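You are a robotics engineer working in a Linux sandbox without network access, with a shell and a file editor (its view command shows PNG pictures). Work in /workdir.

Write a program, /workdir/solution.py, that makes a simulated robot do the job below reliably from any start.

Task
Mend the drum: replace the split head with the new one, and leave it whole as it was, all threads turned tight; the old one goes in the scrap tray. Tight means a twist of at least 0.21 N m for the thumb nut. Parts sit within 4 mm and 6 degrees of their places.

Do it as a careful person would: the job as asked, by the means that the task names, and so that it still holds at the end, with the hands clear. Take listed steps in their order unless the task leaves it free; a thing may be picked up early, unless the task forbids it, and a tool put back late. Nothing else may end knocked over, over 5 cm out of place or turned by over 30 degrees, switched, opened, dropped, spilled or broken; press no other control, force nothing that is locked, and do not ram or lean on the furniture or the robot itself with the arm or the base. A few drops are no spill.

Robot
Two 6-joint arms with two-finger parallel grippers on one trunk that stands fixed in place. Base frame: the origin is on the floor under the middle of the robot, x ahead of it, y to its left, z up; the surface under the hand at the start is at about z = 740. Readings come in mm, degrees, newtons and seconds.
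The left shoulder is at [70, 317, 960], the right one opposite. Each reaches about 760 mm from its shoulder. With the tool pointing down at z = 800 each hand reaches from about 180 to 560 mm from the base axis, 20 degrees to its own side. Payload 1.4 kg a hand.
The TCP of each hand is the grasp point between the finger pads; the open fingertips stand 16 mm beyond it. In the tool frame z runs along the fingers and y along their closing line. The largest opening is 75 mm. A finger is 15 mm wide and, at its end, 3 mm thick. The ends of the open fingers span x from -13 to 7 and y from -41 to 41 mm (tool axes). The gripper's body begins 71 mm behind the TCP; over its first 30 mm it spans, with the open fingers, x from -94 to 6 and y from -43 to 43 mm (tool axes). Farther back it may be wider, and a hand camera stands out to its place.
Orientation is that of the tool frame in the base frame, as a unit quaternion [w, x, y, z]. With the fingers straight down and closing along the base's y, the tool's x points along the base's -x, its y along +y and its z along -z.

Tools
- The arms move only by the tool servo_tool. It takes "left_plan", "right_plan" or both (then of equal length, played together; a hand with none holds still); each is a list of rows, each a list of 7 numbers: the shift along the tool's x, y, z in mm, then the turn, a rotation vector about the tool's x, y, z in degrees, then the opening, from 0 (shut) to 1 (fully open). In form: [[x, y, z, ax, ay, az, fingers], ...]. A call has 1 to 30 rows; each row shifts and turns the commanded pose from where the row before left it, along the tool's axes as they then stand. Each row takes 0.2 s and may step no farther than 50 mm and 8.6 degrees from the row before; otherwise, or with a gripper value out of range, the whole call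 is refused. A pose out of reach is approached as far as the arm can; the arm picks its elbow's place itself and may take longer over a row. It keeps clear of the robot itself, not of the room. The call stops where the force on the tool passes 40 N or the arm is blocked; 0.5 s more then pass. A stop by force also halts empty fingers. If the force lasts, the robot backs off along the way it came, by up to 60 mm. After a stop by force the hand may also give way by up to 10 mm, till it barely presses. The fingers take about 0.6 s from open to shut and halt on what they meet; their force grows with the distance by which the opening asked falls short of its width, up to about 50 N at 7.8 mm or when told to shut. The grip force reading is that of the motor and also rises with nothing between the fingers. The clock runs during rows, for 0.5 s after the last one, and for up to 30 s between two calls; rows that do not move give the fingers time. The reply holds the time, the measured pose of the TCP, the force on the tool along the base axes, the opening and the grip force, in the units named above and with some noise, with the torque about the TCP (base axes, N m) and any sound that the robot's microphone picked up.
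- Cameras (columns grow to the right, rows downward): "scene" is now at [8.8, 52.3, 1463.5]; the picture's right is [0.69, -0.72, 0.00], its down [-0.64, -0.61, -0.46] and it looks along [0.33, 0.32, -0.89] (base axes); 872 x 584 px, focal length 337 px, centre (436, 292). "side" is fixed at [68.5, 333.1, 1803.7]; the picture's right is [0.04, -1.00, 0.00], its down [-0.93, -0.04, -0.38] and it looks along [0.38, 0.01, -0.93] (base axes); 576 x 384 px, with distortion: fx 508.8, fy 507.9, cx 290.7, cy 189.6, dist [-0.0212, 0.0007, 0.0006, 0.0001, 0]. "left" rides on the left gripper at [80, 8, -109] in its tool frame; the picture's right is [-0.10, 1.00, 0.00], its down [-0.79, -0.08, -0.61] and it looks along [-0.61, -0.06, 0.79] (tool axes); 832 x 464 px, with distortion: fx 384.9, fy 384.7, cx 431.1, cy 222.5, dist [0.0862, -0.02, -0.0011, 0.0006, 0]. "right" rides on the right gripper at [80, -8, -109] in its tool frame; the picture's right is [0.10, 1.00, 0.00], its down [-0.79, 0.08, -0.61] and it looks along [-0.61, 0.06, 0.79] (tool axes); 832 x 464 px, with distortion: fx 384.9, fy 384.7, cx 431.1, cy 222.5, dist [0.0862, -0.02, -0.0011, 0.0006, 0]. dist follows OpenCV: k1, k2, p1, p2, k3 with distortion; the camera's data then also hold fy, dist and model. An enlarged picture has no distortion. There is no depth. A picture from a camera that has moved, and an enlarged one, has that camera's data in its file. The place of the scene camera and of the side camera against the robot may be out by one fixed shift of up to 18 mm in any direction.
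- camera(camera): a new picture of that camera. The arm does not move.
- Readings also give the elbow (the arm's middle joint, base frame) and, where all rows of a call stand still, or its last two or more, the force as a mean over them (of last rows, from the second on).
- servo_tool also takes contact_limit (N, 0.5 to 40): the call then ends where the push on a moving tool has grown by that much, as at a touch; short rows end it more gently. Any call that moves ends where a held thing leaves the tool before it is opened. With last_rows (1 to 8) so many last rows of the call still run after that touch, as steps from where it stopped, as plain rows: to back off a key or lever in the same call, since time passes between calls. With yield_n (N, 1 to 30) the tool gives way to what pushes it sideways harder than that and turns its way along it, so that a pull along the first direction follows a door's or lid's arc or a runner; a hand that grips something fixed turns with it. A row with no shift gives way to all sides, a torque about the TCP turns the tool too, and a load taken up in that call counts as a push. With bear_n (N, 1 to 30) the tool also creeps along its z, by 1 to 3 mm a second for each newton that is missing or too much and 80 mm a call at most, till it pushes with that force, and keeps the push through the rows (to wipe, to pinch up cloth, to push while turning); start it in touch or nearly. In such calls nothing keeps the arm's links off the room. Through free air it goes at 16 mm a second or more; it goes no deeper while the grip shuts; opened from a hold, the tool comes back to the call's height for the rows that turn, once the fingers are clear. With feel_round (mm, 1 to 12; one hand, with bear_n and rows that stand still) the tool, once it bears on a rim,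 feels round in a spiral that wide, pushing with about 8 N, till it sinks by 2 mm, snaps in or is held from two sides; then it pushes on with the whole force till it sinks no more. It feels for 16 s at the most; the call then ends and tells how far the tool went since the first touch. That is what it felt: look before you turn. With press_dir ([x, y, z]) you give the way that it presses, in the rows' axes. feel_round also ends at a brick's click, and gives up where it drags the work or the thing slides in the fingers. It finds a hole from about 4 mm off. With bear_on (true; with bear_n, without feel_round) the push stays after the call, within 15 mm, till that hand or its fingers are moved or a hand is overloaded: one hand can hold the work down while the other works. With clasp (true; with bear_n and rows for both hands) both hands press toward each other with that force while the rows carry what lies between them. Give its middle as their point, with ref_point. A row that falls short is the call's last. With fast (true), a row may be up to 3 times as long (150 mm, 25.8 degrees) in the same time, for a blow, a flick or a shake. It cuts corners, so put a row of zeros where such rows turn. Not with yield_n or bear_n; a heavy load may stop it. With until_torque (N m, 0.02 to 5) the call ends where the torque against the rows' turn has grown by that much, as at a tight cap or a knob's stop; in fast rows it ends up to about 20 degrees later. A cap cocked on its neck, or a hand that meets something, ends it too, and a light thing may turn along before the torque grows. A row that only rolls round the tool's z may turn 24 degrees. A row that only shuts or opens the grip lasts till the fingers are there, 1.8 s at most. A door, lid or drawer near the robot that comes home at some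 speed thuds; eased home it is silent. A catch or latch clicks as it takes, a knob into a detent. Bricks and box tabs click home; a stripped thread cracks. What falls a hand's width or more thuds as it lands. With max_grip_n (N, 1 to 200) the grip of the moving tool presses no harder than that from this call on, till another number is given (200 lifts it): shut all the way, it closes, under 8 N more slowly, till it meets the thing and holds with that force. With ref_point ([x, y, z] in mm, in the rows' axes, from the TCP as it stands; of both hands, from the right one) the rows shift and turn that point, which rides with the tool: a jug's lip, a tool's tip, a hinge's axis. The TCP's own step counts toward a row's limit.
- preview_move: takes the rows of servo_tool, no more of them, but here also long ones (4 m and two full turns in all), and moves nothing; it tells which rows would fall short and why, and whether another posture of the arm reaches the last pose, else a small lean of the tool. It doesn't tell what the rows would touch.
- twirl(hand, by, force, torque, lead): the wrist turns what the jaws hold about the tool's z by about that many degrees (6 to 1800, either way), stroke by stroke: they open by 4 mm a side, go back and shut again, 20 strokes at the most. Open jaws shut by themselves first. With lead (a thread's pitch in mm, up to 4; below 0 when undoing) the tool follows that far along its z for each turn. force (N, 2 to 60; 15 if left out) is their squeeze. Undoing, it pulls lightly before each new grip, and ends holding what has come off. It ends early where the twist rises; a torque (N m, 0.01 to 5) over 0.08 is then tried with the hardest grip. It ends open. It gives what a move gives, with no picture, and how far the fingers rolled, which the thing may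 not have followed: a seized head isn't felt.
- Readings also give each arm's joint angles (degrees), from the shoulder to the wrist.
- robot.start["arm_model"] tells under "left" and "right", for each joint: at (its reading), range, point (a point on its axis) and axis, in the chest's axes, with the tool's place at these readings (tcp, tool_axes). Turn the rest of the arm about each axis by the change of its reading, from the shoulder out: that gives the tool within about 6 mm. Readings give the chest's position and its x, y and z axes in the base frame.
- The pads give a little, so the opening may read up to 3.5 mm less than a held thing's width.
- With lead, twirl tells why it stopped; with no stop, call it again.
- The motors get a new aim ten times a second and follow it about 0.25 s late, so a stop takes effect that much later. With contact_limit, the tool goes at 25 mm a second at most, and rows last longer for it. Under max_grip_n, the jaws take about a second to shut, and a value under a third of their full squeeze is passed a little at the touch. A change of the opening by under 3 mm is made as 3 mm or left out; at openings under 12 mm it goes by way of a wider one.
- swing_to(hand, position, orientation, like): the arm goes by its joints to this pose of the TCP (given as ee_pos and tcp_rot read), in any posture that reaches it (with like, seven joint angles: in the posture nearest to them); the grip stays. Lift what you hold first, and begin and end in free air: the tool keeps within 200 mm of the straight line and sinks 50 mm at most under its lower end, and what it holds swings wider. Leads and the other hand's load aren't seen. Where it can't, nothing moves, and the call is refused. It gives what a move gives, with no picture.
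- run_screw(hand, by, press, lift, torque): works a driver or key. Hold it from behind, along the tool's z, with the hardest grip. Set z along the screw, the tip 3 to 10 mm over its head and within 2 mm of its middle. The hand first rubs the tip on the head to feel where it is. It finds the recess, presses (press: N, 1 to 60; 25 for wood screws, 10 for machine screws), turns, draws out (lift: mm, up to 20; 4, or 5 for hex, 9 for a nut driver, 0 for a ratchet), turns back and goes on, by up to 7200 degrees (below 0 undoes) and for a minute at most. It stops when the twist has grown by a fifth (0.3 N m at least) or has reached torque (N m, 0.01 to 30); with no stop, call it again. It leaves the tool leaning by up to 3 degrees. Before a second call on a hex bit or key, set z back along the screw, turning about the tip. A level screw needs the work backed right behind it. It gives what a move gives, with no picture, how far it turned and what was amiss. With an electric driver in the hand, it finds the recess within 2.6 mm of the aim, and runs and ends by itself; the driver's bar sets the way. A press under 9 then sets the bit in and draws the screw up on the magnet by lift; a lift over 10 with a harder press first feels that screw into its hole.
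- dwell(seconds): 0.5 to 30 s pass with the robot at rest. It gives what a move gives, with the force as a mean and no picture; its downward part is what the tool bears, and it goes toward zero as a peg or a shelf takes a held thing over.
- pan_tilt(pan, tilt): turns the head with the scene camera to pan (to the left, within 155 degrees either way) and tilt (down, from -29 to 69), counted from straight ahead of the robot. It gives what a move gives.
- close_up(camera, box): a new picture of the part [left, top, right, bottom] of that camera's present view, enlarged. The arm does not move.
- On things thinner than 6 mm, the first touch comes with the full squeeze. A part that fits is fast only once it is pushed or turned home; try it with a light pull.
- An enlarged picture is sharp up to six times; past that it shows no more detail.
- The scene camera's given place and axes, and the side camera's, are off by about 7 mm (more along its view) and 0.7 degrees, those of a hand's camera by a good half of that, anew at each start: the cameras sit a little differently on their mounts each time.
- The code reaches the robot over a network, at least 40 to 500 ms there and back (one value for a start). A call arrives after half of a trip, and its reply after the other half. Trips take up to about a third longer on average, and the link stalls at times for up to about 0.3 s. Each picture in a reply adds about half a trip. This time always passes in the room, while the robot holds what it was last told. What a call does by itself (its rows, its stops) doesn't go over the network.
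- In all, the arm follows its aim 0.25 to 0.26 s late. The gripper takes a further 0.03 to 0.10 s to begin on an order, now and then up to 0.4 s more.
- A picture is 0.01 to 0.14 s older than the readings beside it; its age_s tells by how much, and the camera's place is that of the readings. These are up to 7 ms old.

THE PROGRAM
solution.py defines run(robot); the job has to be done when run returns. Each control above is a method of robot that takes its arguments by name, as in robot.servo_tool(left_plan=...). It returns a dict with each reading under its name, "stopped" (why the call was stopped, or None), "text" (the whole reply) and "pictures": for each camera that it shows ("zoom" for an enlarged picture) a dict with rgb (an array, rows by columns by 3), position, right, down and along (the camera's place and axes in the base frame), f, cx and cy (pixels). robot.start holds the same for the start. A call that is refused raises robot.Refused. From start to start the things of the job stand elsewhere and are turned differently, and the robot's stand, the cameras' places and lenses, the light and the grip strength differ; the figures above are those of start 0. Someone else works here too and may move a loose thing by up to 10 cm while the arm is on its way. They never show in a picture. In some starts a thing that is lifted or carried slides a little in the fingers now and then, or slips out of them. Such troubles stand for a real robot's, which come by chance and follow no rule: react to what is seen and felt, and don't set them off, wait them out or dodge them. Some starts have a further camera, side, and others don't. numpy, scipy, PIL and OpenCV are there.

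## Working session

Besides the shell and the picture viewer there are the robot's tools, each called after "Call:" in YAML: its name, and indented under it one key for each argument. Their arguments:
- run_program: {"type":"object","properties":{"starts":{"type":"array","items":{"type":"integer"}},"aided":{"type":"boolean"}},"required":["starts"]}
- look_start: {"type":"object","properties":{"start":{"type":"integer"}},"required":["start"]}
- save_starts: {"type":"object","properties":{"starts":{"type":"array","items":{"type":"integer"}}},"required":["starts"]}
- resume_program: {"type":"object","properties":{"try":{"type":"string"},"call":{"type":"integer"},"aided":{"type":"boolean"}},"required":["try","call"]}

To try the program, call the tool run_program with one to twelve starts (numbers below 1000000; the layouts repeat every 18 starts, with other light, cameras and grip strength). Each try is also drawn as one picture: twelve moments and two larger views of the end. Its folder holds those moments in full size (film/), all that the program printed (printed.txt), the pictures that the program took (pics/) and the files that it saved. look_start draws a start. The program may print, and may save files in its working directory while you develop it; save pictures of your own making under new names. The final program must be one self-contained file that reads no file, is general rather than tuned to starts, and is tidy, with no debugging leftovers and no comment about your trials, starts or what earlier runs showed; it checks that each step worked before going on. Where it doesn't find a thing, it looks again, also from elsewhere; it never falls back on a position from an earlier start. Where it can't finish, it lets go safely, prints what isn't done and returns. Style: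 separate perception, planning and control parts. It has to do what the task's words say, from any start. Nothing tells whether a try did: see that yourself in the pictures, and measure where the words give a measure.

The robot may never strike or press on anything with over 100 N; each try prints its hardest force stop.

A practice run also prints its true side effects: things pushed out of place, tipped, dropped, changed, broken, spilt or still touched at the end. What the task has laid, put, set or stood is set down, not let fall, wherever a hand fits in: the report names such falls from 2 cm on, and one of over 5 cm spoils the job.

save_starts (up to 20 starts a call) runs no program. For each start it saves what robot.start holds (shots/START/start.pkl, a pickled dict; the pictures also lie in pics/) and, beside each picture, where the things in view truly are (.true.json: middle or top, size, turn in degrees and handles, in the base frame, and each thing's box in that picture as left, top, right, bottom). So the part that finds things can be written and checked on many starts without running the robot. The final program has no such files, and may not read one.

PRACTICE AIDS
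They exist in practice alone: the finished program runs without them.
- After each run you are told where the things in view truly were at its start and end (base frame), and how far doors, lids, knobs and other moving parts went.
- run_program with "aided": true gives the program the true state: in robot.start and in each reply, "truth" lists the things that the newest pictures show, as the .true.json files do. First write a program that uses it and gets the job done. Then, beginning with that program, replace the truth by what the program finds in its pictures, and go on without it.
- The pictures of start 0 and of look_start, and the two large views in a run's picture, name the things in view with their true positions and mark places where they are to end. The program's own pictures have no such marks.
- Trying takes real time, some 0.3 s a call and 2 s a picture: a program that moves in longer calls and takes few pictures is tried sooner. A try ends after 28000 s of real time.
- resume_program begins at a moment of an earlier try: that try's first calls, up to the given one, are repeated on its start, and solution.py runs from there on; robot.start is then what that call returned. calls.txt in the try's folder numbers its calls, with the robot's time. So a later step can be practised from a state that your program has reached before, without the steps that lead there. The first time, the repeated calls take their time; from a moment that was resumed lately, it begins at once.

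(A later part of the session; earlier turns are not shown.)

```bash
cd /workdir && ls && wc -l src/*.py solution.py && cat build.sh && cat dev/x_resume.py
```

```text
build.sh
dev
old
pics
runs
shots
solution.py
src
start0
view
   188 src/00_geometry.py
   303 src/10_edges.py
   230 src/20_shapes.py
   182 src/25_scene.py
    59 src/27_fallen.py
   120 src/30_estimate.py
   307 src/40_world.py
   375 src/45_plans.py
   273 src/50_arm.py
   184 src/60_eyes.py
   194 src/65_crew.py
   309 src/70_nuts.py
   104 src/75_hoop.py
   145 src/80_heads.py
   193 src/90_job.py
  3278 solution.py
  6444 total
#!/bin/bash
# usage: build.sh [dev files...]
cd /workdir; cat src/*.py "$@" > solution.py; python3 -c "import ast;ast.parse(open('solution.py').read())"

def main(robot):
    global plan_righting
    job=restore(robot,'/workdir/runs/025_start66/ck_6.pkl')
    real=plan_righting; state={'left':2}
    def fake(world,reaches,name):
        if state['left'] and 50<tilt_of(world.pose(name))<110:
            state['left']-=1; note('FORCED none'); return None
        return real(world,reaches,name)
    plan_righting=fake
    any_=plan_any_pinch
    def skewed(world,reaches,name):
        nut=world.pose(name); want=(45,85)[state['left']]; options=[]
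        for reach in reaches:
            ps=[Pinch(reach.side,heading(nut[:,2])+s*want+k,lean,KNOB_FOOT-3,False) for s in (-1,1) for k in (0,180) for lean in (0,15,30)]
            options+=zip(pinch_ease(world,reach,name,ps),ps)
        return max(options,key=lambda o:o[0])[1]
    globals()['plan_any_pinch']=skewed
    def step():
        if NUTS[0] not in job.world.fitted: NutCarry(job.crew,0).fetch()
    job.steps=[('first nut',step)]
    job.do()
```

Call:
resume_program:
  try: "025_start66"
  call: 532
  aided: true

```text
start 66: the program ran to its end; ended at 1203 s after 138 calls; force stops 0; side effects: none; picture: runs/026_start66/film.png
truly, at the start (base frame, mm): new head middle [703.0, 87.0, 779.0], turned -151.0 degrees; drum hoop middle [417.0, 7.0, 821.0], turned -135.0 degrees; thumb nut middle [417.0, -92.0, 831.0], turned -135.0 degrees; thumb nut middle [516.0, 7.0, 831.0], turned -135.0 degrees; thumb nut middle [417.0, 106.0, 831.0], turned -135.0 degrees; thumb nut middle [318.0, 7.0, 831.0], turned -135.0 degrees; split head middle [417.0, 7.0, 809.0], turned -135.0 degrees; scrap tray top [247.0, -248.0, 744.0], turned -139.0 degrees; small drum shell middle [417.0, 7.0, 783.0], turned -135.0 degrees; scrap tray middle [247.0, -248.0, 755.0], turned -139.0 degrees; leaflet middle [592.0, -331.0, 873.0], turned -134.0 degrees
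truly, at the end (base frame, mm): new head middle [418.0, 8.0, 809.0], turned 169.0 degrees; drum hoop middle [419.0, 7.0, 821.0], turned -133.0 degrees; thumb nut middle [495.0, -147.0, 758.0], turned -98.0 degrees; thumb nut middle [517.0, 12.0, 837.0], turned 17.0 degrees; thumb nut middle [458.0, 164.0, 758.0], turned -79.0 degrees; thumb nut middle [345.0, -99.0, 758.0], turned 159.0 degrees; split head middle [240.0, -275.0, 752.0], turned -169.0 degrees; scrap tray top [247.0, -248.0, 744.0], turned -139.0 degrees; scrap tray middle [247.0, -248.0, 755.0], turned -139.0 degrees
Trying again: the first nut is not seen where it was
Trying again: the first nut is not between the fingers
The drum is mended.
```

```bash
cd /workdir && cat src/90_job.py src/70_nuts.py
```

```text
# ======================================================================================
# The job as a whole
# ======================================================================================

class Job:
    """The steps of the repair. Each one starts from what the world holds, so it can be repeated after a mishap."""

    TRIES = 7

    def __init__(self, robot):
        self.crew = Crew(robot)
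        self.world = self.crew.world
        self.setbacks = (Mishap, robot.Refused, ValueError, cv2.error)
        self.tightened = [0] * 4                        # how often each nut has been drawn up
        self.steps = [("find the parts", self.crew.survey),
                      ("take the thumb nuts off", self.remove_nuts),
                      ("take the hoop off", self.remove_hoop),
                      ("put the split head in the scrap tray", self.scrap_old_head),
                      ("lay the new head on the shell", self.fit_new_head),
                      ("put the hoop back", self.fit_hoop),
                      ("put the thumb nuts back", self.fit_nuts),
                      ("tighten the thumb nuts", self.tighten_nuts),
                      ("leave the drum in its place", self.bring_drum_home),
                      ("check the drum", self.check)]

    def nut_order(self, rods, crosswise=False):
        crew = self.crew
        order = plan_nut_order(self.world, crew.reaches, crew.arm and crew.arm.name, rods, crosswise)
        return sorted(order, key=lambda i: NUTS[i] != crew.load)

    def remove_nuts(self):
        crew, world = self.crew, self.world
        world.remove("hoop's place")
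        plan = plan_hoop(world, crew.reaches, crew.eye)
        if plan:
            world.stand("hoop's place", plan[2])
        keep_out = head_room(world, crew.reaches)
        for i in self.nut_order([i for i, name in enumerate(NUTS) if not world.stands_on(name, 0)]):
            if NUTS[i] in world.fitted:
                NutWork(crew, i).take_off()
            NutCarry(crew, i, keep_out).stand()
        world.remove("hoop's place")

    def take_hoop(self):
        crew = self.crew
        if not crew.load:
            side, grip = needed(plan_hoop_take(self.world, crew.reaches, crew.eye), "no arm can take the hoop")
            HoopWork(crew, side).take(grip)

    def remove_hoop(self):
        crew, world = self.crew, self.world
        if "hoop" in world.fitted:
            side, grip, spot = needed(plan_hoop(world, crew.reaches, crew.eye), "no arm can carry the hoop to a free place")
            HoopWork(crew, side).take(grip)
        else:
            self.take_hoop()
            spot = plan_hoop_spot(world, crew.reaches, crew.arm.name, inv(crew.arm.load_pose), crew.arm.tool)[1]
        HoopWork(crew, crew.arm.name).set_down(needed(spot, "there is no place for the hoop"))

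    def pose_on_drum(self, name):
        """The pose in the drum's frame of a part that should lie on the drum."""
        T = self.crew.fitted_pose(name)
        if not near_seat(name, T):
            self.world.lose(name, self.world.pose(name))
            raise Mishap(f"the {name} is not seen on its seat")
        return T

    def seat_head(self, name):
        """See that a head lies level on the shell, pushing it over where it does not; returns whether it does."""
        for _ in range(4):
            T = self.pose_on_drum(name)
            if on_seat(name, T):
                return True
            nudge_head(self.crew, name, T)
        return False

    def scrap_old_head(self):
        crew, world = self.crew, self.world
        if "old head" in world.fitted:
            self.seat_head("old head")
        if "old head" not in world.standing:
            work = HeadWork(crew, "old head", "drum", "tray")
            if not crew.load:
                work.take_from_shell()
            work.leave_in_tray()
            if not crew.find("old head"):
                world.lose("old head", world.pose("old head"))
                raise Mishap("the split head is not seen in the scrap tray")
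        if not world.stands_on("old head", TRAY_FLOOR):
            raise Unfinished("the split head does not lie in the scrap tray")

    def fit_new_head(self):
        crew, world = self.crew, self.world
        if "new head" in world.standing and not world.stands_on("new head", NEW_HEAD_LEVEL):
            raise Unfinished("the new head lies where no finger gets under it")
        if "new head" not in world.fitted:
            work = HeadWork(crew, "new head", "rest", "drum")
            if not crew.load:
                work.take_from_rest()
            work.lay_on_shell()
        if not self.seat_head("new head"):
            raise Mishap("the new head does not lie level on the shell")

    def fit_hoop(self):
        crew, world = self.crew, self.world
        for _ in range(4):
            if "hoop" in world.fitted and on_seat("hoop", self.pose_on_drum("hoop")):
                return
            self.take_hoop()
            quarter = plan_hoop_quarter(world, crew.arm.reach, inv(crew.arm.load_pose), crew.eye)
            HoopWork(crew, crew.arm.name).put_on(quarter)
        raise Mishap("the hoop does not lie level on the head")

    def fit_nuts(self):
        world = self.world
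        rods = [i for i, name in enumerate(NUTS) if name not in world.fitted or world.fitted[name][2, 3] > NUT_SEAT + 1.1]
        for i in self.nut_order(rods):
            if NUTS[i] not in world.fitted:
                NutCarry(self.crew, i).fetch()
            NutWork(self.crew, i).run_down()

    def tighten_nuts(self):
        """Twice round, crosswise, since each nut eases the others as it draws the hoop down."""
        for done in range(2):
            for i in self.nut_order([i for i in range(4) if self.tightened[i] == done], crosswise=True):
                NutWork(self.crew, i).tighten()
                self.tightened[i] += 1

    def bring_drum_home(self):
        crew, world = self.crew, self.world
        for _ in range(4):
            if not crew.find("drum"):
                raise Mishap("the drum is not seen")
            note('astray', world.astray()[:2, 3], heading(world.astray()[:, 0]))  #DBG
            if world.share_astray() < 0.6:
                return
            side, grip = needed(plan_hoop_take(world, crew.reaches, crew.eye), "no arm can take the drum by its hoop")
            HoopWork(crew, side).slide_home(grip)
        if world.share_astray() > 0.95:
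            raise Unfinished("the drum has crept from its place")

    def check(self):
        for name in ("hoop", *NUTS):
            if not any(on_seat(name, self.crew.fitted_pose(name)) for _ in range(2)):
                raise Unfinished(f"the {name} is not seen on its seat")

    def persist(self, step):
        """Carry a step out, looking again and repeating it after each mishap."""
        mishaps, trouble = collections.Counter(), None
        while max(mishaps.values(), default=0) < self.TRIES:
            try:
                if trouble and self.crew.arm:
                    self.crew.recover()
                return step()
            except self.setbacks as mishap:
                trouble = str(mishap)
                mishaps[len(self.world.fitted), sum(self.tightened)] += 1
                print(f"Trying again: {trouble}")
                trace()  #DBG
        raise Unfinished(trouble)

    def withdraw(self):
        """Set down what is held and take the hands clear, as far as that can be done."""
        crew = self.crew
        for _ in range(3):
            try:
                if crew.load:
                    crew.put_aside()
                if crew.arm and not crew.load:
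                    crew.arm.back_off()
                    crew.park(crew.arm)
                return
            except self.setbacks as mishap:
                print(f"While withdrawing: {mishap}")

    def do(self):
        while self.steps:
            try:
                checkpoint(self)  #DBG
                self.persist(self.steps[0][1])
            except Unfinished as reason:
                self.withdraw()
                print(f"Stopped because {reason}. Not done: {', '.join(text for text, _ in self.steps)}.")
                return
            del self.steps[0]
        self.withdraw()
        print("The drum is mended.")


def run(robot):
    Job(robot).do()


# ======================================================================================
# The job: thumb nuts
# ======================================================================================

KNOB_FIRM = 24.0        # opening asked of fingers that hold a knob


class NutWork:
    """Turns the thumb nut of one rod in strokes about its own axis."""

    HOVER = 13.0        # rise of the hand at which the fingers pass over the knob
    LOWEST = 2.5        # a nut nearer to its seat than this is taken higher up, so that the fingers pass over the hoop
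    SNUG = 0.25         # N m at which a nut is taken to have met its seat
    RELEASE = 6.0       # turns from its seat at which a nut leaves the thread

    def __init__(self, crew, i):
        self.world, self.eyes, self.i, self.name = crew.world, crew.eyes, i, NUTS[i]
        self.arm = crew.take_arm(needed(plan_strokes(self.world, crew.reaches, i), f"the {self.name} is out of reach").side)
        self.strokes = needed(plan_strokes(self.world, [self.arm.reach], i), f"the {self.name} is out of reach")
        self.azimuth = self.entry = self.strokes.middle     # of the hand now, and as it last went down round the knob
        self.leads, self.least_astray = {}, np.inf
        note('NUT', i, self.strokes.side, self.strokes.lean, round(self.strokes.lo), round(self.strokes.hi), 't', self.arm.reply['t'])  #DBG

    @property
    def undone(self):
        """Turns by which the nut stands over its seat."""
        return self.world.fitted[self.name][2, 3] - NUT_SEAT

    def grip_pose(self, azimuth, rise=0.0):
        return nut_grip(self.world.rod(self.i, NUT_SEAT + max(self.undone, self.LOWEST) + rise), azimuth, self.strokes.lean)

    def arc(self, azimuth, step, offset=np.zeros(3), rise=0.0, drift=np.zeros(3)):
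        """Read joint values that carry the hand round the nut, and by a drift, and then rest."""
        shares = np.r_[gentle_shares(int(abs(azimuth - self.azimuth) / step) + 2), 1]
        poses = [shift(*(s * drift)) @ self.grip_pose(self.azimuth + s * (azimuth - self.azimuth), rise) @ shift(*offset)
                 for s in shares]
        return list(self.arm.joints(np.array(poses)))

    def approach(self, first, last):
        """Come over the nut and look at it from both ends of a stroke that will run from first to last."""
        self.arm.travel(self.arm.joints(self.grip_pose(last, self.HOVER + 10)), NUT_CLEAR)
        self.azimuth = last
        self.eyes.confirm(self.arm, "drum")
        self.swing((first + last) / 2)
        self.regrip(first)

    def let_go(self):
        """Open and raise the fingers over the knob; one that has caught on the hoop is turned back out."""
        arm, hover = self.arm, self.grip_pose(self.azimuth, self.HOVER)
        for more in (0, 7):
            arm.glide(shift(z=more) @ hover, opening=NUT_CLEAR, fast=True)
            if arm.miss(hover)[2] < 9:
                return
            note('   let go miss', arm.miss(hover), arm.width, arm.force)  #DBG
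        arm.play(self.arc(self.entry, 6, rise=self.HOVER), KNOB_FIRM + 8)
        raise Mishap(f"the fingers did not come free of the {self.name}")

    def swing(self, azimuth):
        """Let go, go round over the knob, and look."""
        self.let_go()
        self.arm.play(self.arc(azimuth, 24, rise=self.HOVER), fast=True)
        self.azimuth = azimuth
        if not self.eyes.look(self.arm, "drum"):
            raise Mishap("the drum is not seen under the hand")

    def regrip(self, azimuth):
        """Bring the open fingers round the knob where the next stroke begins."""
        self.swing(azimuth)
        self.entry = azimuth
        self.leads[azimuth] = self.arm.settle(self.grip_pose(azimuth), 7, self.leads.get(azimuth, np.zeros(3)))

    def homing(self, degrees):
        """A drift of the hand that draws a drum which has crept back toward its place, as long as that helps."""
        share = self.world.share_astray()
        self.least_astray = min(self.least_astray, share)
        if share > max(self.least_astray + 0.06, 0.4):
            return np.zeros(3)
        astray = self.world.rod(self.i, drum="home") - self.world.rod(self.i)
        distance = np.linalg.norm(astray) + 1e-9
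        return astray / distance * np.clip(0.5 * (distance - 5), 0, 9) * min(abs(degrees) / 90, 1)

    def stroke(self, azimuth, step=None, press=0.0, **options):
        """Close on the knob and turn it to an azimuth; returns whether a torque that was asked for ended that."""
        arm, start, asked = self.arm, self.arm.tool, azimuth - self.azimuth
        step = step or 24 - 0.4 * abs(self.strokes.lean)
        offset = np.clip(arm.miss(self.grip_pose(self.azimuth)), (-3, 0, -3), (3, 0, 1.5))
        path = self.arc(azimuth, step, offset, drift=self.homing(asked) + (asked / 360 - press) * UP)
        try:
            twisted = arm.play(path, KNOB_FIRM, fast=step > 8.5, **options)
        finally:
            turned = asked / 2 + wrap(heading(arm.tool[:, 1]) - heading(start[:, 1]) - asked / 2)
            self.azimuth += turned
            self.world.fitted[self.name] = rod_pose(self.i, NUT_SEAT + max(self.undone + turned / 360, 0))
            self.world.touch()
        note('   stroke %.1f -> %.2f' % (turned, self.undone), twisted or '', 'homing', self.homing(asked)[:2], 'end miss', arm.miss(self.grip_pose(self.azimuth) @ shift(*offset)), 'w', arm.width, 'Mz', arm.torque[2], 'F', arm.force)  #DBG
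        if arm.width < KNOB_FIRM + 2:
            raise Mishap(f"the {self.name} is not between the fingers")
        return twisted

    def drum_yaw(self):
        """How far the drum stands turned from its place; it is looked at again if it has been touched."""
        if self.world.touched and not any(self.eyes.look(viewer, "drum") for viewer in (self.eyes.scene, self.arm)):
            raise Mishap("the drum is not seen")
        return heading(self.world.astray()[:, 0])

    # --- off

    def loosen(self):
        """Undo the first bit slowly, and see that the drum does not turn along."""
        before = self.drum_yaw()
        self.stroke(self.azimuth + 25, step=4)
        along = self.drum_yaw() - before
        if along > 10:
            self.stroke(self.azimuth - along, step=4)
            raise Mishap(f"the drum turns along with the {self.name}")

    def take_off(self):
        arm, strokes = self.arm, self.strokes
        self.approach(strokes.lo, strokes.hi)
        if self.undone < 0.1:
            self.loosen()
        while self.undone < self.RELEASE - 0.17:
            if self.azimuth > strokes.hi - 20:
                self.regrip(strokes.lo)
            self.stroke(min(strokes.hi, self.azimuth + 360 * (self.RELEASE - 0.1 - self.undone)))
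        half = min(strokes.span, 120) / 2
        for _ in range(8):
            self.regrip(strokes.middle - half)
            self.stroke(strokes.middle + half, step=10, press=-2.5, until_torque=self.SNUG)
            if self.lift_off():
                return
        raise Mishap(f"the {self.name} does not come off")

    def lift_off(self):
        """Draw the gripped nut off its rod; returns False if it still holds."""
        arm, world, start, counted = self.arm, self.world, self.arm.tool, self.world.fitted[self.name]
        arm.relax()
        arm.glide(shift(z=13) @ start, step=3)
        note('   lift', arm.tool[:3, 3] - start[:3, 3], arm.force, tr(self))  #DBG
        if arm.tool[2, 3] - start[2, 3] > 6:
            arm.hold(self.name, inv(start) @ world.place("drum") @ rod_pose(self.i, NUT_SEAT + THREAD))
            world.remove(self.name)
            arm.glide(shift(z=30) @ start, step=8, free=True)
            self.eyes.check_load(arm)
            if self.eyes.look(arm, "drum"):
                return True
            arm.unload()
            world.fitted[self.name] = counted
        arm.glide(start, step=3)
        return False

    # --- on

    def run_down(self):
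        """Spin the nut down to a little above its seat."""
        strokes = self.strokes
        self.approach(strokes.hi, strokes.lo)
        while self.undone > 1.05:
            if self.azimuth < strokes.lo + 20:
                self.regrip(strokes.hi)
            goal = max(strokes.lo, self.azimuth - 360 * (self.undone - 0.95))
            if self.stroke(goal, press=2.5 * (self.undone > THREAD - 1), until_torque=self.SNUG) and self.draw_up():
                break
        self.swing(self.azimuth)

    def draw_up(self):
        """Turn a nut that has met its seat on in small steps, until it turns no more or the drum begins to turn
        with it; returns False if the twist was not that of the seat."""
        before, twists = self.drum_yaw(), []
        for _ in range(8):
            if self.azimuth < self.strokes.lo + 8:
                self.regrip(self.strokes.hi)
            self.stroke(self.azimuth - 6, step=4)
            twists.append(self.arm.torque[2])
            note('   twist', twists[-1], tr(self))  #DBG
            if max(twists[-2:]) < 0.15 and len(twists) > 1:
                return False
            if twists[-1] > 0.45 or (twists[-1] > 0.15 and self.drum_yaw() < before - 1.5):
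                break
        self.arm.relax()
        if max(twists) < self.SNUG:
            return False
        self.world.fitted[self.name] = SEATS[self.name]
        return True

    def tighten(self):
        strokes = self.strokes
        self.approach(strokes.hi, strokes.lo)
        seated = self.undone < 0.01
        for _ in range(int(360 * (THREAD + 2) / 50)):
            if seated and self.draw_up():
                self.swing(self.azimuth)
                return
            if self.azimuth < strokes.lo + 20:
                self.regrip(strokes.hi)
            before = self.drum_yaw()
            seated = self.stroke(max(strokes.lo, self.azimuth - 55), step=6, until_torque=self.SNUG)
            seated = seated or self.arm.torque[2] > 0.2 or self.drum_yaw() < before - 6
        raise Mishap(f"the {self.name} does not get tight")


class NutCarry:
    """Carries the thumb nut of one rod to the table and back."""

    def __init__(self, crew, i, keep_out=()):
        self.crew, self.world, self.eyes = crew, crew.world, crew.eyes
        self.i, self.name, self.keep_out = i, NUTS[i], keep_out

    def pick_up(self, pinch):
        arm, world = self.crew.take_arm(needed(pinch, f"the {self.name} is out of reach").side), self.world
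        note('PICK', self.name, pinch.side, round(pinch.azimuth), pinch.lean, pinch.height, 'tilt %.0f' % tilt_of(world.pose(self.name)))  #DBG
        arm.travel(arm.joints(shift(z=30) @ pinch.pose(world.pose(self.name))), NUT_WIDE)
        tilt = tilt_of(world.pose(self.name))
        self.eyes.confirm(arm, self.name)
        nut = world.pose(self.name)
        if abs(tilt_of(nut) - tilt) > 20:
            raise Mishap(f"the {self.name} lies otherwise than it seemed")
        arm.settle(pinch.pose(nut), 8, free=True)
        arm.grip(33)
        arm.hold(self.name, pinch.held(inv(arm.tool) @ nut))
        world.remove(self.name)
        arm.glide(shift(z=35) @ arm.tool, step=10, opening=KNOB_FIRM if pinch.height > KNOB_FOOT else 0, free=True)
        self.eyes.check_load(arm)

    def set_down(self):
        arm, world = self.crew.arm, self.world
        place, azimuth, lying = needed(plan_nut_spot(world, arm.reach, arm.load_pose, world.rod(self.i), self.keep_out),
                                       f"there is no place for the {self.name}")
        note('  spot', place, round(azimuth), lying, 'lean %.0f' % held_lean(arm.load_pose))  #DBG
        arm.travel(arm.joints(carrying(arm.load_pose, place + 20 * UP, azimuth, lying)))
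        self.eyes.check_load(arm)
        if not arm.lower(carrying(arm.load_pose, place, azimuth, lying)):
            raise Mishap(f"the {self.name} did not meet the table")
        arm.relax()
        world.lay(self.name, rested(NUT, arm.tool @ arm.load_pose, TABLE))
        arm.unload()
        arm.grip(33)
        arm.glide(shift(z=30) @ arm.tool, step=10, opening=NUT_WIDE)
        self.eyes.confirm(arm, self.name)

    def righting(self):
        """A pinch toward standing the nut up. If there is none, the nut is first carried to a freer place as it lies."""
        crew, world = self.crew, self.world
        if plan_righting(world, crew.reaches, self.name) is None:
            self.pick_up(plan_any_pinch(world, crew.reaches, self.name))
            crew.put_aside()
            crew.arm.back_off()
            world.lose(self.name, world.pose(self.name))
            crew.find_lost(self.name)
        return plan_righting(world, crew.reaches, self.name)

    def stand(self):
        """Leave the nut standing on the table; one that has fallen takes more than one move."""
        for _ in range(5):
            if self.world.stands_on(self.name, 0):
                return
            if not self.crew.load:
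                self.pick_up(self.righting())
            self.set_down()
        raise Mishap(f"the {self.name} does not stand")

    def fetch(self):
        """Bring the nut to its rod; it is set down and taken anew until it sits well enough in the fingers."""
        crew, world = self.crew, self.world
        for _ in range(5):
            if not crew.load:
                pinch = None if world.toppled(self.name) else plan_fetch(world, crew.reaches, self.i)
                self.pick_up(pinch or self.righting())
            azimuth = plan_slip(world, crew.arm.reach, self.i, crew.arm.load_pose)
            if azimuth is not None:
                return self.slip_on(azimuth)
            self.set_down()
        raise Mishap(f"the {self.name} cannot be brought to its rod")

    def slip_on(self, azimuth):
        """Lower the held nut over its rod and leave it there."""
        arm, world, lead = self.crew.arm, self.world, np.zeros(3)
        arm.travel(arm.joints(carrying(arm.load_pose, world.rod(self.i, ROD_TOP + 28), azimuth)))
        self.eyes.confirm(arm, "drum")
        for attempt in range(8):
            arm.glide(carrying(arm.load_pose, world.rod(self.i, ROD_TOP + 26) + lead, azimuth), step=6)
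            self.eyes.look(arm, "drum")
            tip = self.eyes.rod_tip(arm, self.i)

            def miss():
                return apply(arm.tool, arm.load_pose[:3, 3]) - tip
            for _ in range(3):
                T = carrying(arm.load_pose, tip + lead, azimuth)
                arm.glide(shift(z=-5) @ T, step=4)
                landing = miss()
                if landing[2] > -2.5:
                    arm.wind(shift(z=-5) @ T, 0, 1.5 + 0.2 * attempt, 2)
                arm.glide(shift(z=-12) @ T, step=4)
                world.touch()
                note('INSERT', attempt, lead, 'landing', landing, 'miss', miss(), 'F', arm.force)  #DBG
                if miss()[2] < -4.5:
                    break
                lead = lead - landing * [0.7, 0.7, 0]
                arm.glide(shift(z=12) @ T, step=6)
            self.eyes.check_load(arm)
            if -11.5 < miss()[2] < -4.5 and np.hypot(*miss()[:2]) < 5:
                arm.relax()
                arm.unload()
                world.fitted[self.name] = rod_pose(self.i, NUT_SEAT + THREAD)
                arm.glide(shift(z=25) @ arm.tool, step=8, opening=NUT_CLEAR)
                return
        raise Mishap(f"the {self.name} does not go over its rod")
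```

```bash
cd /workdir && ls runs/026_start66 && cut -c1-220 runs/026_start66/notes.txt | head -120
```

```text
calls.txt
ck_9.pkl
film
film.png
log.pkl
notes.txt
o0536.jpg
o0536_6.jpg
o0537.jpg
o0537_6.jpg
o0543.jpg
o0545.jpg
o0547.jpg
o0549.jpg
o0551.jpg
o0553.jpg
o0555x.jpg
o0556x.jpg
o0559x.jpg
o0563h.jpg
o0566h.jpg
o0571x.jpg
o0574x.jpg
o0578h.jpg
o0588x.jpg
o0589x.jpg
o0592x.jpg
o0601.jpg
o0603.jpg
o0605.jpg
o0607.jpg
o0609.jpg
o0611.jpg
o0613x.jpg
o0614x.jpg
o0617x.jpg
o0621h.jpg
o0630x.jpg
o0631x.jpg
o0634x.jpg
o0638h.jpg
o0641h.jpg
o0646.jpg
o0649.jpg
o0653h.jpg
o0656.jpg
o0659h.jpg
o0659t.jpg
o0663h.jpg
pics
printed.txt
solution.py
CHECKPOINT 9 532 first nut t 0 real 0
PICK first nut left -50 24 32.7 tilt 0
   route 0 32.0
   travel l miss [-0.12  0.7  -0.95  0.35  0.01 -0.23] fr [0.34 0.78 0.49 0.29 0.25 0.28] sag [ 0.04  0.   -0.15 -0.1  -0.07 -0.08]
 look first nut l 0.4 # 536 sup 0.06 n 114 sur 4 d [-3.  -0.7 -0.9  0.1] est [556.7  68.2] -103.2 true [503, 154, 758] -152 180
 look first nut l 6 # 536 sup 0.12 n 115 sur 5 d [-9.8  9.4  0.1  0. ] est [556.7  68.2] -103.2 true [503, 154, 758] -152 180
 look first nut s 0.4 # 537 sup 0.12 n 97 sur 0 d [-0.3 -0.  -0.   0. ] est [556.7  68.2] -103.2 true [503, 154, 758] -152 180
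 look first nut s 6 # 537 sup 0.19 n 96 sur 7 d [11.4 11.6  0.1 -0. ] est [556.7  68.2] -103.2 true [503, 154, 758] -152 180
MISHAP # 537 confirm < pick_up < fetch < step | the first nut is not seen where it was
   route 0 32.0
   travel l miss [ 0.22 -0.11  0.53  0.12  0.01  0.19] fr [0.37 0.79 0.57 0.31 0.25 0.25] sag [ 0.06 -0.01 -0.1  -0.09 -0.07 -0.06]
 look drum s 0.4 # 543 sup 0.44 n 912 sur 1 d [ 1.4 -2.   0.5 -0.1] est [416.7   7.9] 1.4 
  core s 0 # 543 sup 0.72 n 135 sur 1 d [-0.8  1.1 -0.1  0. ]
 look tray s 0.4 # 545 sup 0.62 n 201 sur 1 d [-0.1  0.4 -0.2 -0. ] est [ 241.  -247.6] 40.2 true [247, -248, 755] -139 0
 look second nut s 0.4 # 547 sup 0.71 n 98 sur 4 d [-1.9 -1.2  0.  -0. ] est [458.6 164.5] 64.3 true [458, 164, 758] -79 0
 look third nut s 0.4 # 549 sup 0.64 n 88 sur 1 d [ 0.8 -0.3  0.1  0. ] est [341.2 -98.4] 33.0 true [345, -99, 758] 159 0
 look fourth nut s 0.4 # 551 sup 0.71 n 102 sur 3 d [-0.3 -2.2 -0.2 -0. ] est [ 495.5 -148. ] -112.0 true [495, -147, 758] -98 0
 look old head s 0.4 # 553 sup 0.48 n 185 sur 0 d [ 0.2  0.1  0.2 -0. ] est [ 236.5 -272.3] -0.0 true [240, -275, 752] -169 0
 fallen first nut # 555 sup 0.82 n 144 sur 0 est [501.6 152.6 762.9] tilt 180 toward 41 true [503, 154, 758] -152 180
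 fallen first nut # 556 sup 0.80 n 145 sur 0 est [502.5 152.8 761.6] tilt 180 toward 45 true [503, 154, 758] -152 180
PICK first nut left -43 45 8.0 tilt 180
   route 1 32.0
   travel l miss [-0.05  0.23 -0.36  0.05  0.02  0.16] fr [0.38 0.83 0.52 0.31 0.24 0.28] sag [ 0.06  0.02 -0.14 -0.08 -0.07 -0.04]
 fallen first nut # 559 sup 0.78 n 121 sur 1 est [503.7 153.1 758.7] tilt 179 toward -28 true [503, 154, 758] -152 180
   settle miss [ 2.19 -1.17  0.1 ] lead [0 0 0]
 held first nut # 563 sup 0.71 n 69 moved [ 0.7  0.2 -0.7 -0.4  0.5  0. ] tilt 179.2 w 11.9 est [501.5 152.8 793.8] true [501, 153, 793] -153 179
  spot [544. 114. 740.] 84 True lean -136
   route 1 32.0
   travel l miss [-0.2   0.06 -0.34 -0.05 -0.35 -0.03] fr [0.35 0.81 0.5  0.33 0.3  0.28] sag [ 0.04  0.03 -0.2  -0.05 -0.1  -0.04]
 held first nut # 566 sup 0.74 n 69 moved [ 0.1 -0.  -0.3 -0.   0.4  0. ] tilt 108.0 w 11.9 est [543.1 116.7 777.6] true [541, 115, 776] -12 108
   lower 6.0 miss [0.54 0.84 0.5 ] F [-3.4 -0.6  3.2]
 fallen first nut # 571 sup 0.54 n 144 sur 5 est [541.3 121.7 754.8] tilt 101 toward -91 true [540, 122, 752] 9 72
FORCED none
PICK first nut left -6 15 20.3 tilt 101
   route 1 32.0
   travel l miss [ 0.14 -0.36  1.18 -0.63  0.15  0.16] fr [0.32 0.76 0.59 0.42 0.32 0.3 ] sag [ 0.05 -0.   -0.14 -0.11 -0.09 -0.03]
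 fallen first nut # 574 sup 0.48 n 145 sur 8 est [539.6 121.4 753.7] tilt 92 toward -76 true [540, 122, 752] 9 72
   settle miss [-1.29  1.95 -0.89] lead [0 0 0]
 held first nut # 578 sup 0.52 n 109 moved [-0.6  1.   1.5  3.4 -6.  -0. ] tilt 86.6 w 39.7 est [542.8 122.8 785.1] true [541, 122, 784] 9 72
   route 1 32.0
   travel l miss [-0.11 -0.22 -0.44  0.52  0.05 -0.07] fr [0.31 0.84 0.42 0.26 0.31 0.29] sag [ 0.04 -0.06 -0.13 -0.09 -0.08 -0.03]
   lower 6.0 miss [-0.37  0.83 -1.65] F [0.6 0.1 3.8]
   lower 10.0 miss [-0.36  0.62 -1.85] F [-3.   0.5  4.9]
   route 0 32.0
   travel l miss [ 0.22  0.22  0.38  0.08 -0.37  0.36] fr [0.34 0.81 0.47 0.28 0.26 0.35] sag [ 0.06 -0.04 -0.1  -0.08 -0.12  0.  ]
 fallen first nut # 588 sup 0.78 n 135 sur 0 est [542.9 233.4 753.3] tilt 71 toward -92 true [542, 235, 752] 9 72
 fallen first nut # 589 sup 0.68 n 147 sur 0 est [542.6 233.2 754. ] tilt 121 toward -51 true [542, 235, 752] 9 72
PICK first nut left -51 0 8.0 tilt 121
   route 0 32.0
   travel l miss [ 0.01 -0.66  1.22 -0.64  0.27 -0.08] fr [0.34 0.72 0.38 0.19 0.22 0.34] sag [ 0.06 -0.1  -0.04 -0.14 -0.09 -0.01]
 fallen first nut # 592 sup 0.48 n 146 sur 13 est [540.9 236.4 757.4] tilt 116 toward -75 true [542, 235, 752] 9 72
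   settle miss [-0.95 -0.02  1.55] lead [0 0 0]
MISHAP # 595 check_load < pick_up < fetch < step | the first nut is not between the fingers
   route 0 32.0
   travel l miss [ 0.02  0.58 -0.05 -0.   -0.07 -0.02] fr [0.34 0.65 0.45 0.24 0.2  0.33] sag [ 0.06 -0.06 -0.07 -0.08 -0.1  -0.02]
 look drum s 0.4 # 601 sup 0.43 n 914 sur 1 d [ 2.  -0.9  0.2 -0.1] est [417.    8.2] 1.4 
  core s 0 # 601 sup 0.71 n 134 sur 2 d [-0.6  1.6 -0.2  0.1]
 look tray s 0.4 # 603 sup 0.62 n 201 sur 0 d [-0.1  0.2 -0.1 -0. ] est [ 241.4 -248. ] 40.2 true [247, -248, 755] -139 0
 look second nut s 0.4 # 605 sup 0.72 n 98 sur 0 d [-0.2 -0.1  0.1  0. ] est [458.6 163.1] 64.3 true [458, 164, 758] -79 0
 look third nut s 0.4 # 607 sup 0.64 n 88 sur 0 d [ 0.1 -0.1  0.1 -0. ] est [342.1 -98.4] 33.0 true [345, -99, 758] 159 0
 look fourth nut s 0.4 # 609 sup 0.71 n 102 sur 0 d [ 0.  -0.3 -0.1 -0. ] est [ 494.4 -147.2] -112.0 true [495, -147, 758] -98 0
 look old head s 0.4 # 611 sup 0.47 n 184 sur 0 d [ 0.  -0.   0.1 -0. ] est [ 236.7 -272.4] -0.0 true [240, -275, 752] -169 0
 fallen first nut # 613 sup 0.75 n 143 sur 0 est [539.4 230.2 748.6] tilt 70 toward -73 true [536, 230, 752] 28 72
 fallen first nut # 614 sup 0.74 n 143 sur 0 est [538.4 229.8 750.1] tilt 70 toward -73 true [536, 230, 752] 28 72
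FORCED none
PICK first nut left -118 0 20.3 tilt 70
   route 0 32.0
   travel l miss [-0.01  0.66 -0.58  0.2   0.18  0.3 ] fr [0.34 0.74 0.54 0.21 0.18 0.37] sag [ 0.06  0.   -0.13 -0.06 -0.08  0.01]
 fallen first nut # 617 sup 0.56 n 146 sur 2 est [538.9 230.2 754. ] tilt 65 toward -68 true [536, 230, 752] 28 72
   settle miss [-1.39 -0.53 -0.47] lead [0 0 0]
 held first nut # 621 sup 0.25 n 111 moved [  7.7  -1.4 -11.4 -10.5  -2.3   0. ] tilt 55.7 w 29.3 est [541.8 236.5 798.9] true [534, 234, 786] 14 72
   route 0 32.0
   travel l miss [-0.14 -0.06 -0.08  0.04  0.08 -0.04] fr [0.34 0.82 0.44 0.21 0.18 0.37] sag [ 0.06  0.01 -0.18 -0.01 -0.08  0.01]
   lower 6.0 miss [-0.69  1.82 -0.9 ] F [-4.4  0.9  4.4]
   route 0 32.0
   travel l miss [ 0.24  0.28  0.46  0.19 -0.3   0.23] fr [0.38 0.78 0.51 0.24 0.14 0.34] sag [ 0.09  0.04 -0.13  0.   -0.11  0.04]
 fallen first nut # 630 sup 0.78 n 139 sur 0 est [535.7 237.5 754.6] tilt 71 toward -87 true [536, 239, 752] 14 72
 fallen first nut # 631 sup 0.76 n 139 sur 0 est [536.  237.7 754.1] tilt 71 toward -87 true [536, 239, 752] 14 72
PICK first nut left 93 30 30.700000000000003 tilt 71
   route 0 32.0
   travel l miss [-0.05  0.04  0.11  0.09  0.78  0.01] fr [0.39 0.78 0.49 0.26 0.23 0.34] sag [ 0.08  0.04 -0.12  0.01 -0.05  0.04]
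 fallen first nut # 634 sup 0.52 n 73 sur 0 est [537.7 238.7 752.3] tilt 71 toward -86 true [536, 239, 752] 14 72
   settle miss [-0.79  0.5   1.47] lead [0 0 0]
 held first nut # 638 sup 0.68 n 50 moved [-1.2  0.1  0.8  0.1  0.6 -0. ] tilt 70.0 w 27.8 est [535.7 241.5 784.7] true [534, 240, 784] 14 72
  spot [448. 222. 740.] 69 False lean -40
   route 2 32.0
   travel l miss [-0.14 -0.42  0.47 -0.28 -0.35 -0.21] fr [0.37 0.77 0.57 0.31 0.28 0.3 ] sag [ 0.07  0.09 -0.2   0.11 -0.09  0.02]
 held first nut # 641 sup 0.69 n 50 moved [-0.4 -0.1  0.4  0.1 -0.3  0. ] tilt 0.5 w 27.8 est [448.2 223.5 776.3] true [448, 222, 775] 8 3
   lower 6.0 miss [1.5  1.98 1.58] F [-4.8 -1.3  3.4]
 look first nut l 0.4 # 646 sup 0.90 n 73 sur 0 d [ 0.7 -0.3 -0.   0. ] est [449.5 223.5] 69.1 true [450, 223, 758] 8 0
PICK first nut left -11 24 32.7 tilt 0
   route 2 32.0
   travel l miss [ 0.11 -0.45  0.14 -0.21  0.02 -0.06] fr [0.35 0.7  0.59 0.34 0.29 0.3 ] sag [ 0.08  0.05 -0.18  0.08 -0.09  0.01]
 look first nut l 0.4 # 649 sup 0.67 n 115 sur 1 d [-0.6 -0.9 -0.  -0. ] est [450. 224.] 69.1 true [450, 223, 758] 8 0
   settle miss [ 2.23 -0.72  1.34] lead [0 0 0]
 held first nut # 653 sup 0.79 n 93 moved [-0.5  0.   0.4 -0.6 -0.3  0. ] tilt 0.4 w 28.1 est [449.5 222.3 791.3] true [448, 221, 791] 8 0
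   route 2 32.0
   travel l miss [ 0.01  0.1   0.06 -0.6   0.37  0.08] fr [0.35 0.7  0.61 0.3  0.34 0.28] sag [ 0.08  0.02 -0.23  0.07 -0.05  0.02]
 look drum l 0.4 # 656 sup 0.58 n 152 sur 6 d [ 2.7 -3.9  0.3  0.3] est [417.4   9.2] 1.5 true [418, 9, 783] -133 0
  core l 0 # 656 sup 0.59 n 19 sur 0 d [-0.7 -0.1 -0.1 -0. ]
  core l 2 # 656 sup 0.61 n 19 sur 0 d [-1.  -0.  -0.  -0.1]
  core l 3 # 656 sup 0.61 n 19 sur 0 d [-1.  -0.  -0.  -0.1]
 look drum l 0.4 # 658 sup 0.58 n 149 sur 2 d [ 0.8 -1.8 -0.2  0. ] est [417.8   8.8] 1.6 true [418, 9, 783] -133 0
  core l 0 # 658 sup 0.45 n 18 sur 0 d [ 0.   0.4 -0.   0.1]
  core l 2 # 658 sup 0.60 n 18 sur 1 d [-2.2  0.  -0.1  0.5]
  core l 3 # 658 sup 0.63 n 18 sur 1 d [-2.3  0.  -0.   0.5]
 held first nut # 659 sup 0.77 n 93 moved [-0.  -0.1  0.   0.   0.1  0. ] tilt 0.7 w 28.1 est [514.2  11.2 865.6] true [514, 12, 865] 17 1
   tip 659 sup 0.70 n 104 [0.2  0.12 0.03]
INSERT 0 [0. 0. 0.] landing [-1.28 -0.72 -1.55] miss [-1.24  0.35 -7.9 ] F [ 7.8 -4.9  6.8]
 held first nut # 663 sup 0.54 n 93 moved [ 0.   0.  -0.1 -0.1 -0.1  0. ] tilt 0.2 w 28.1 est [515.9  11.9 836.7] true [517, 12, 837] 17 0
   route 0 32.0
   travel l miss [ 0.15 -0.07  0.4  -0.1   0.11 -0.02] fr [0.37 0.71 0.67 0.28 0.32 0.28] sag [ 0.1   0.01 -0.19  0.06 -0.04  0.02]
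END t 1202.6 real 337 cpu 26 {'swing_to': (17, 25), 'servo_tool': (68, 227), 'camera': (11, 10), 'close_up': (30, 31), 'pan_tilt': (12, 19)}
```

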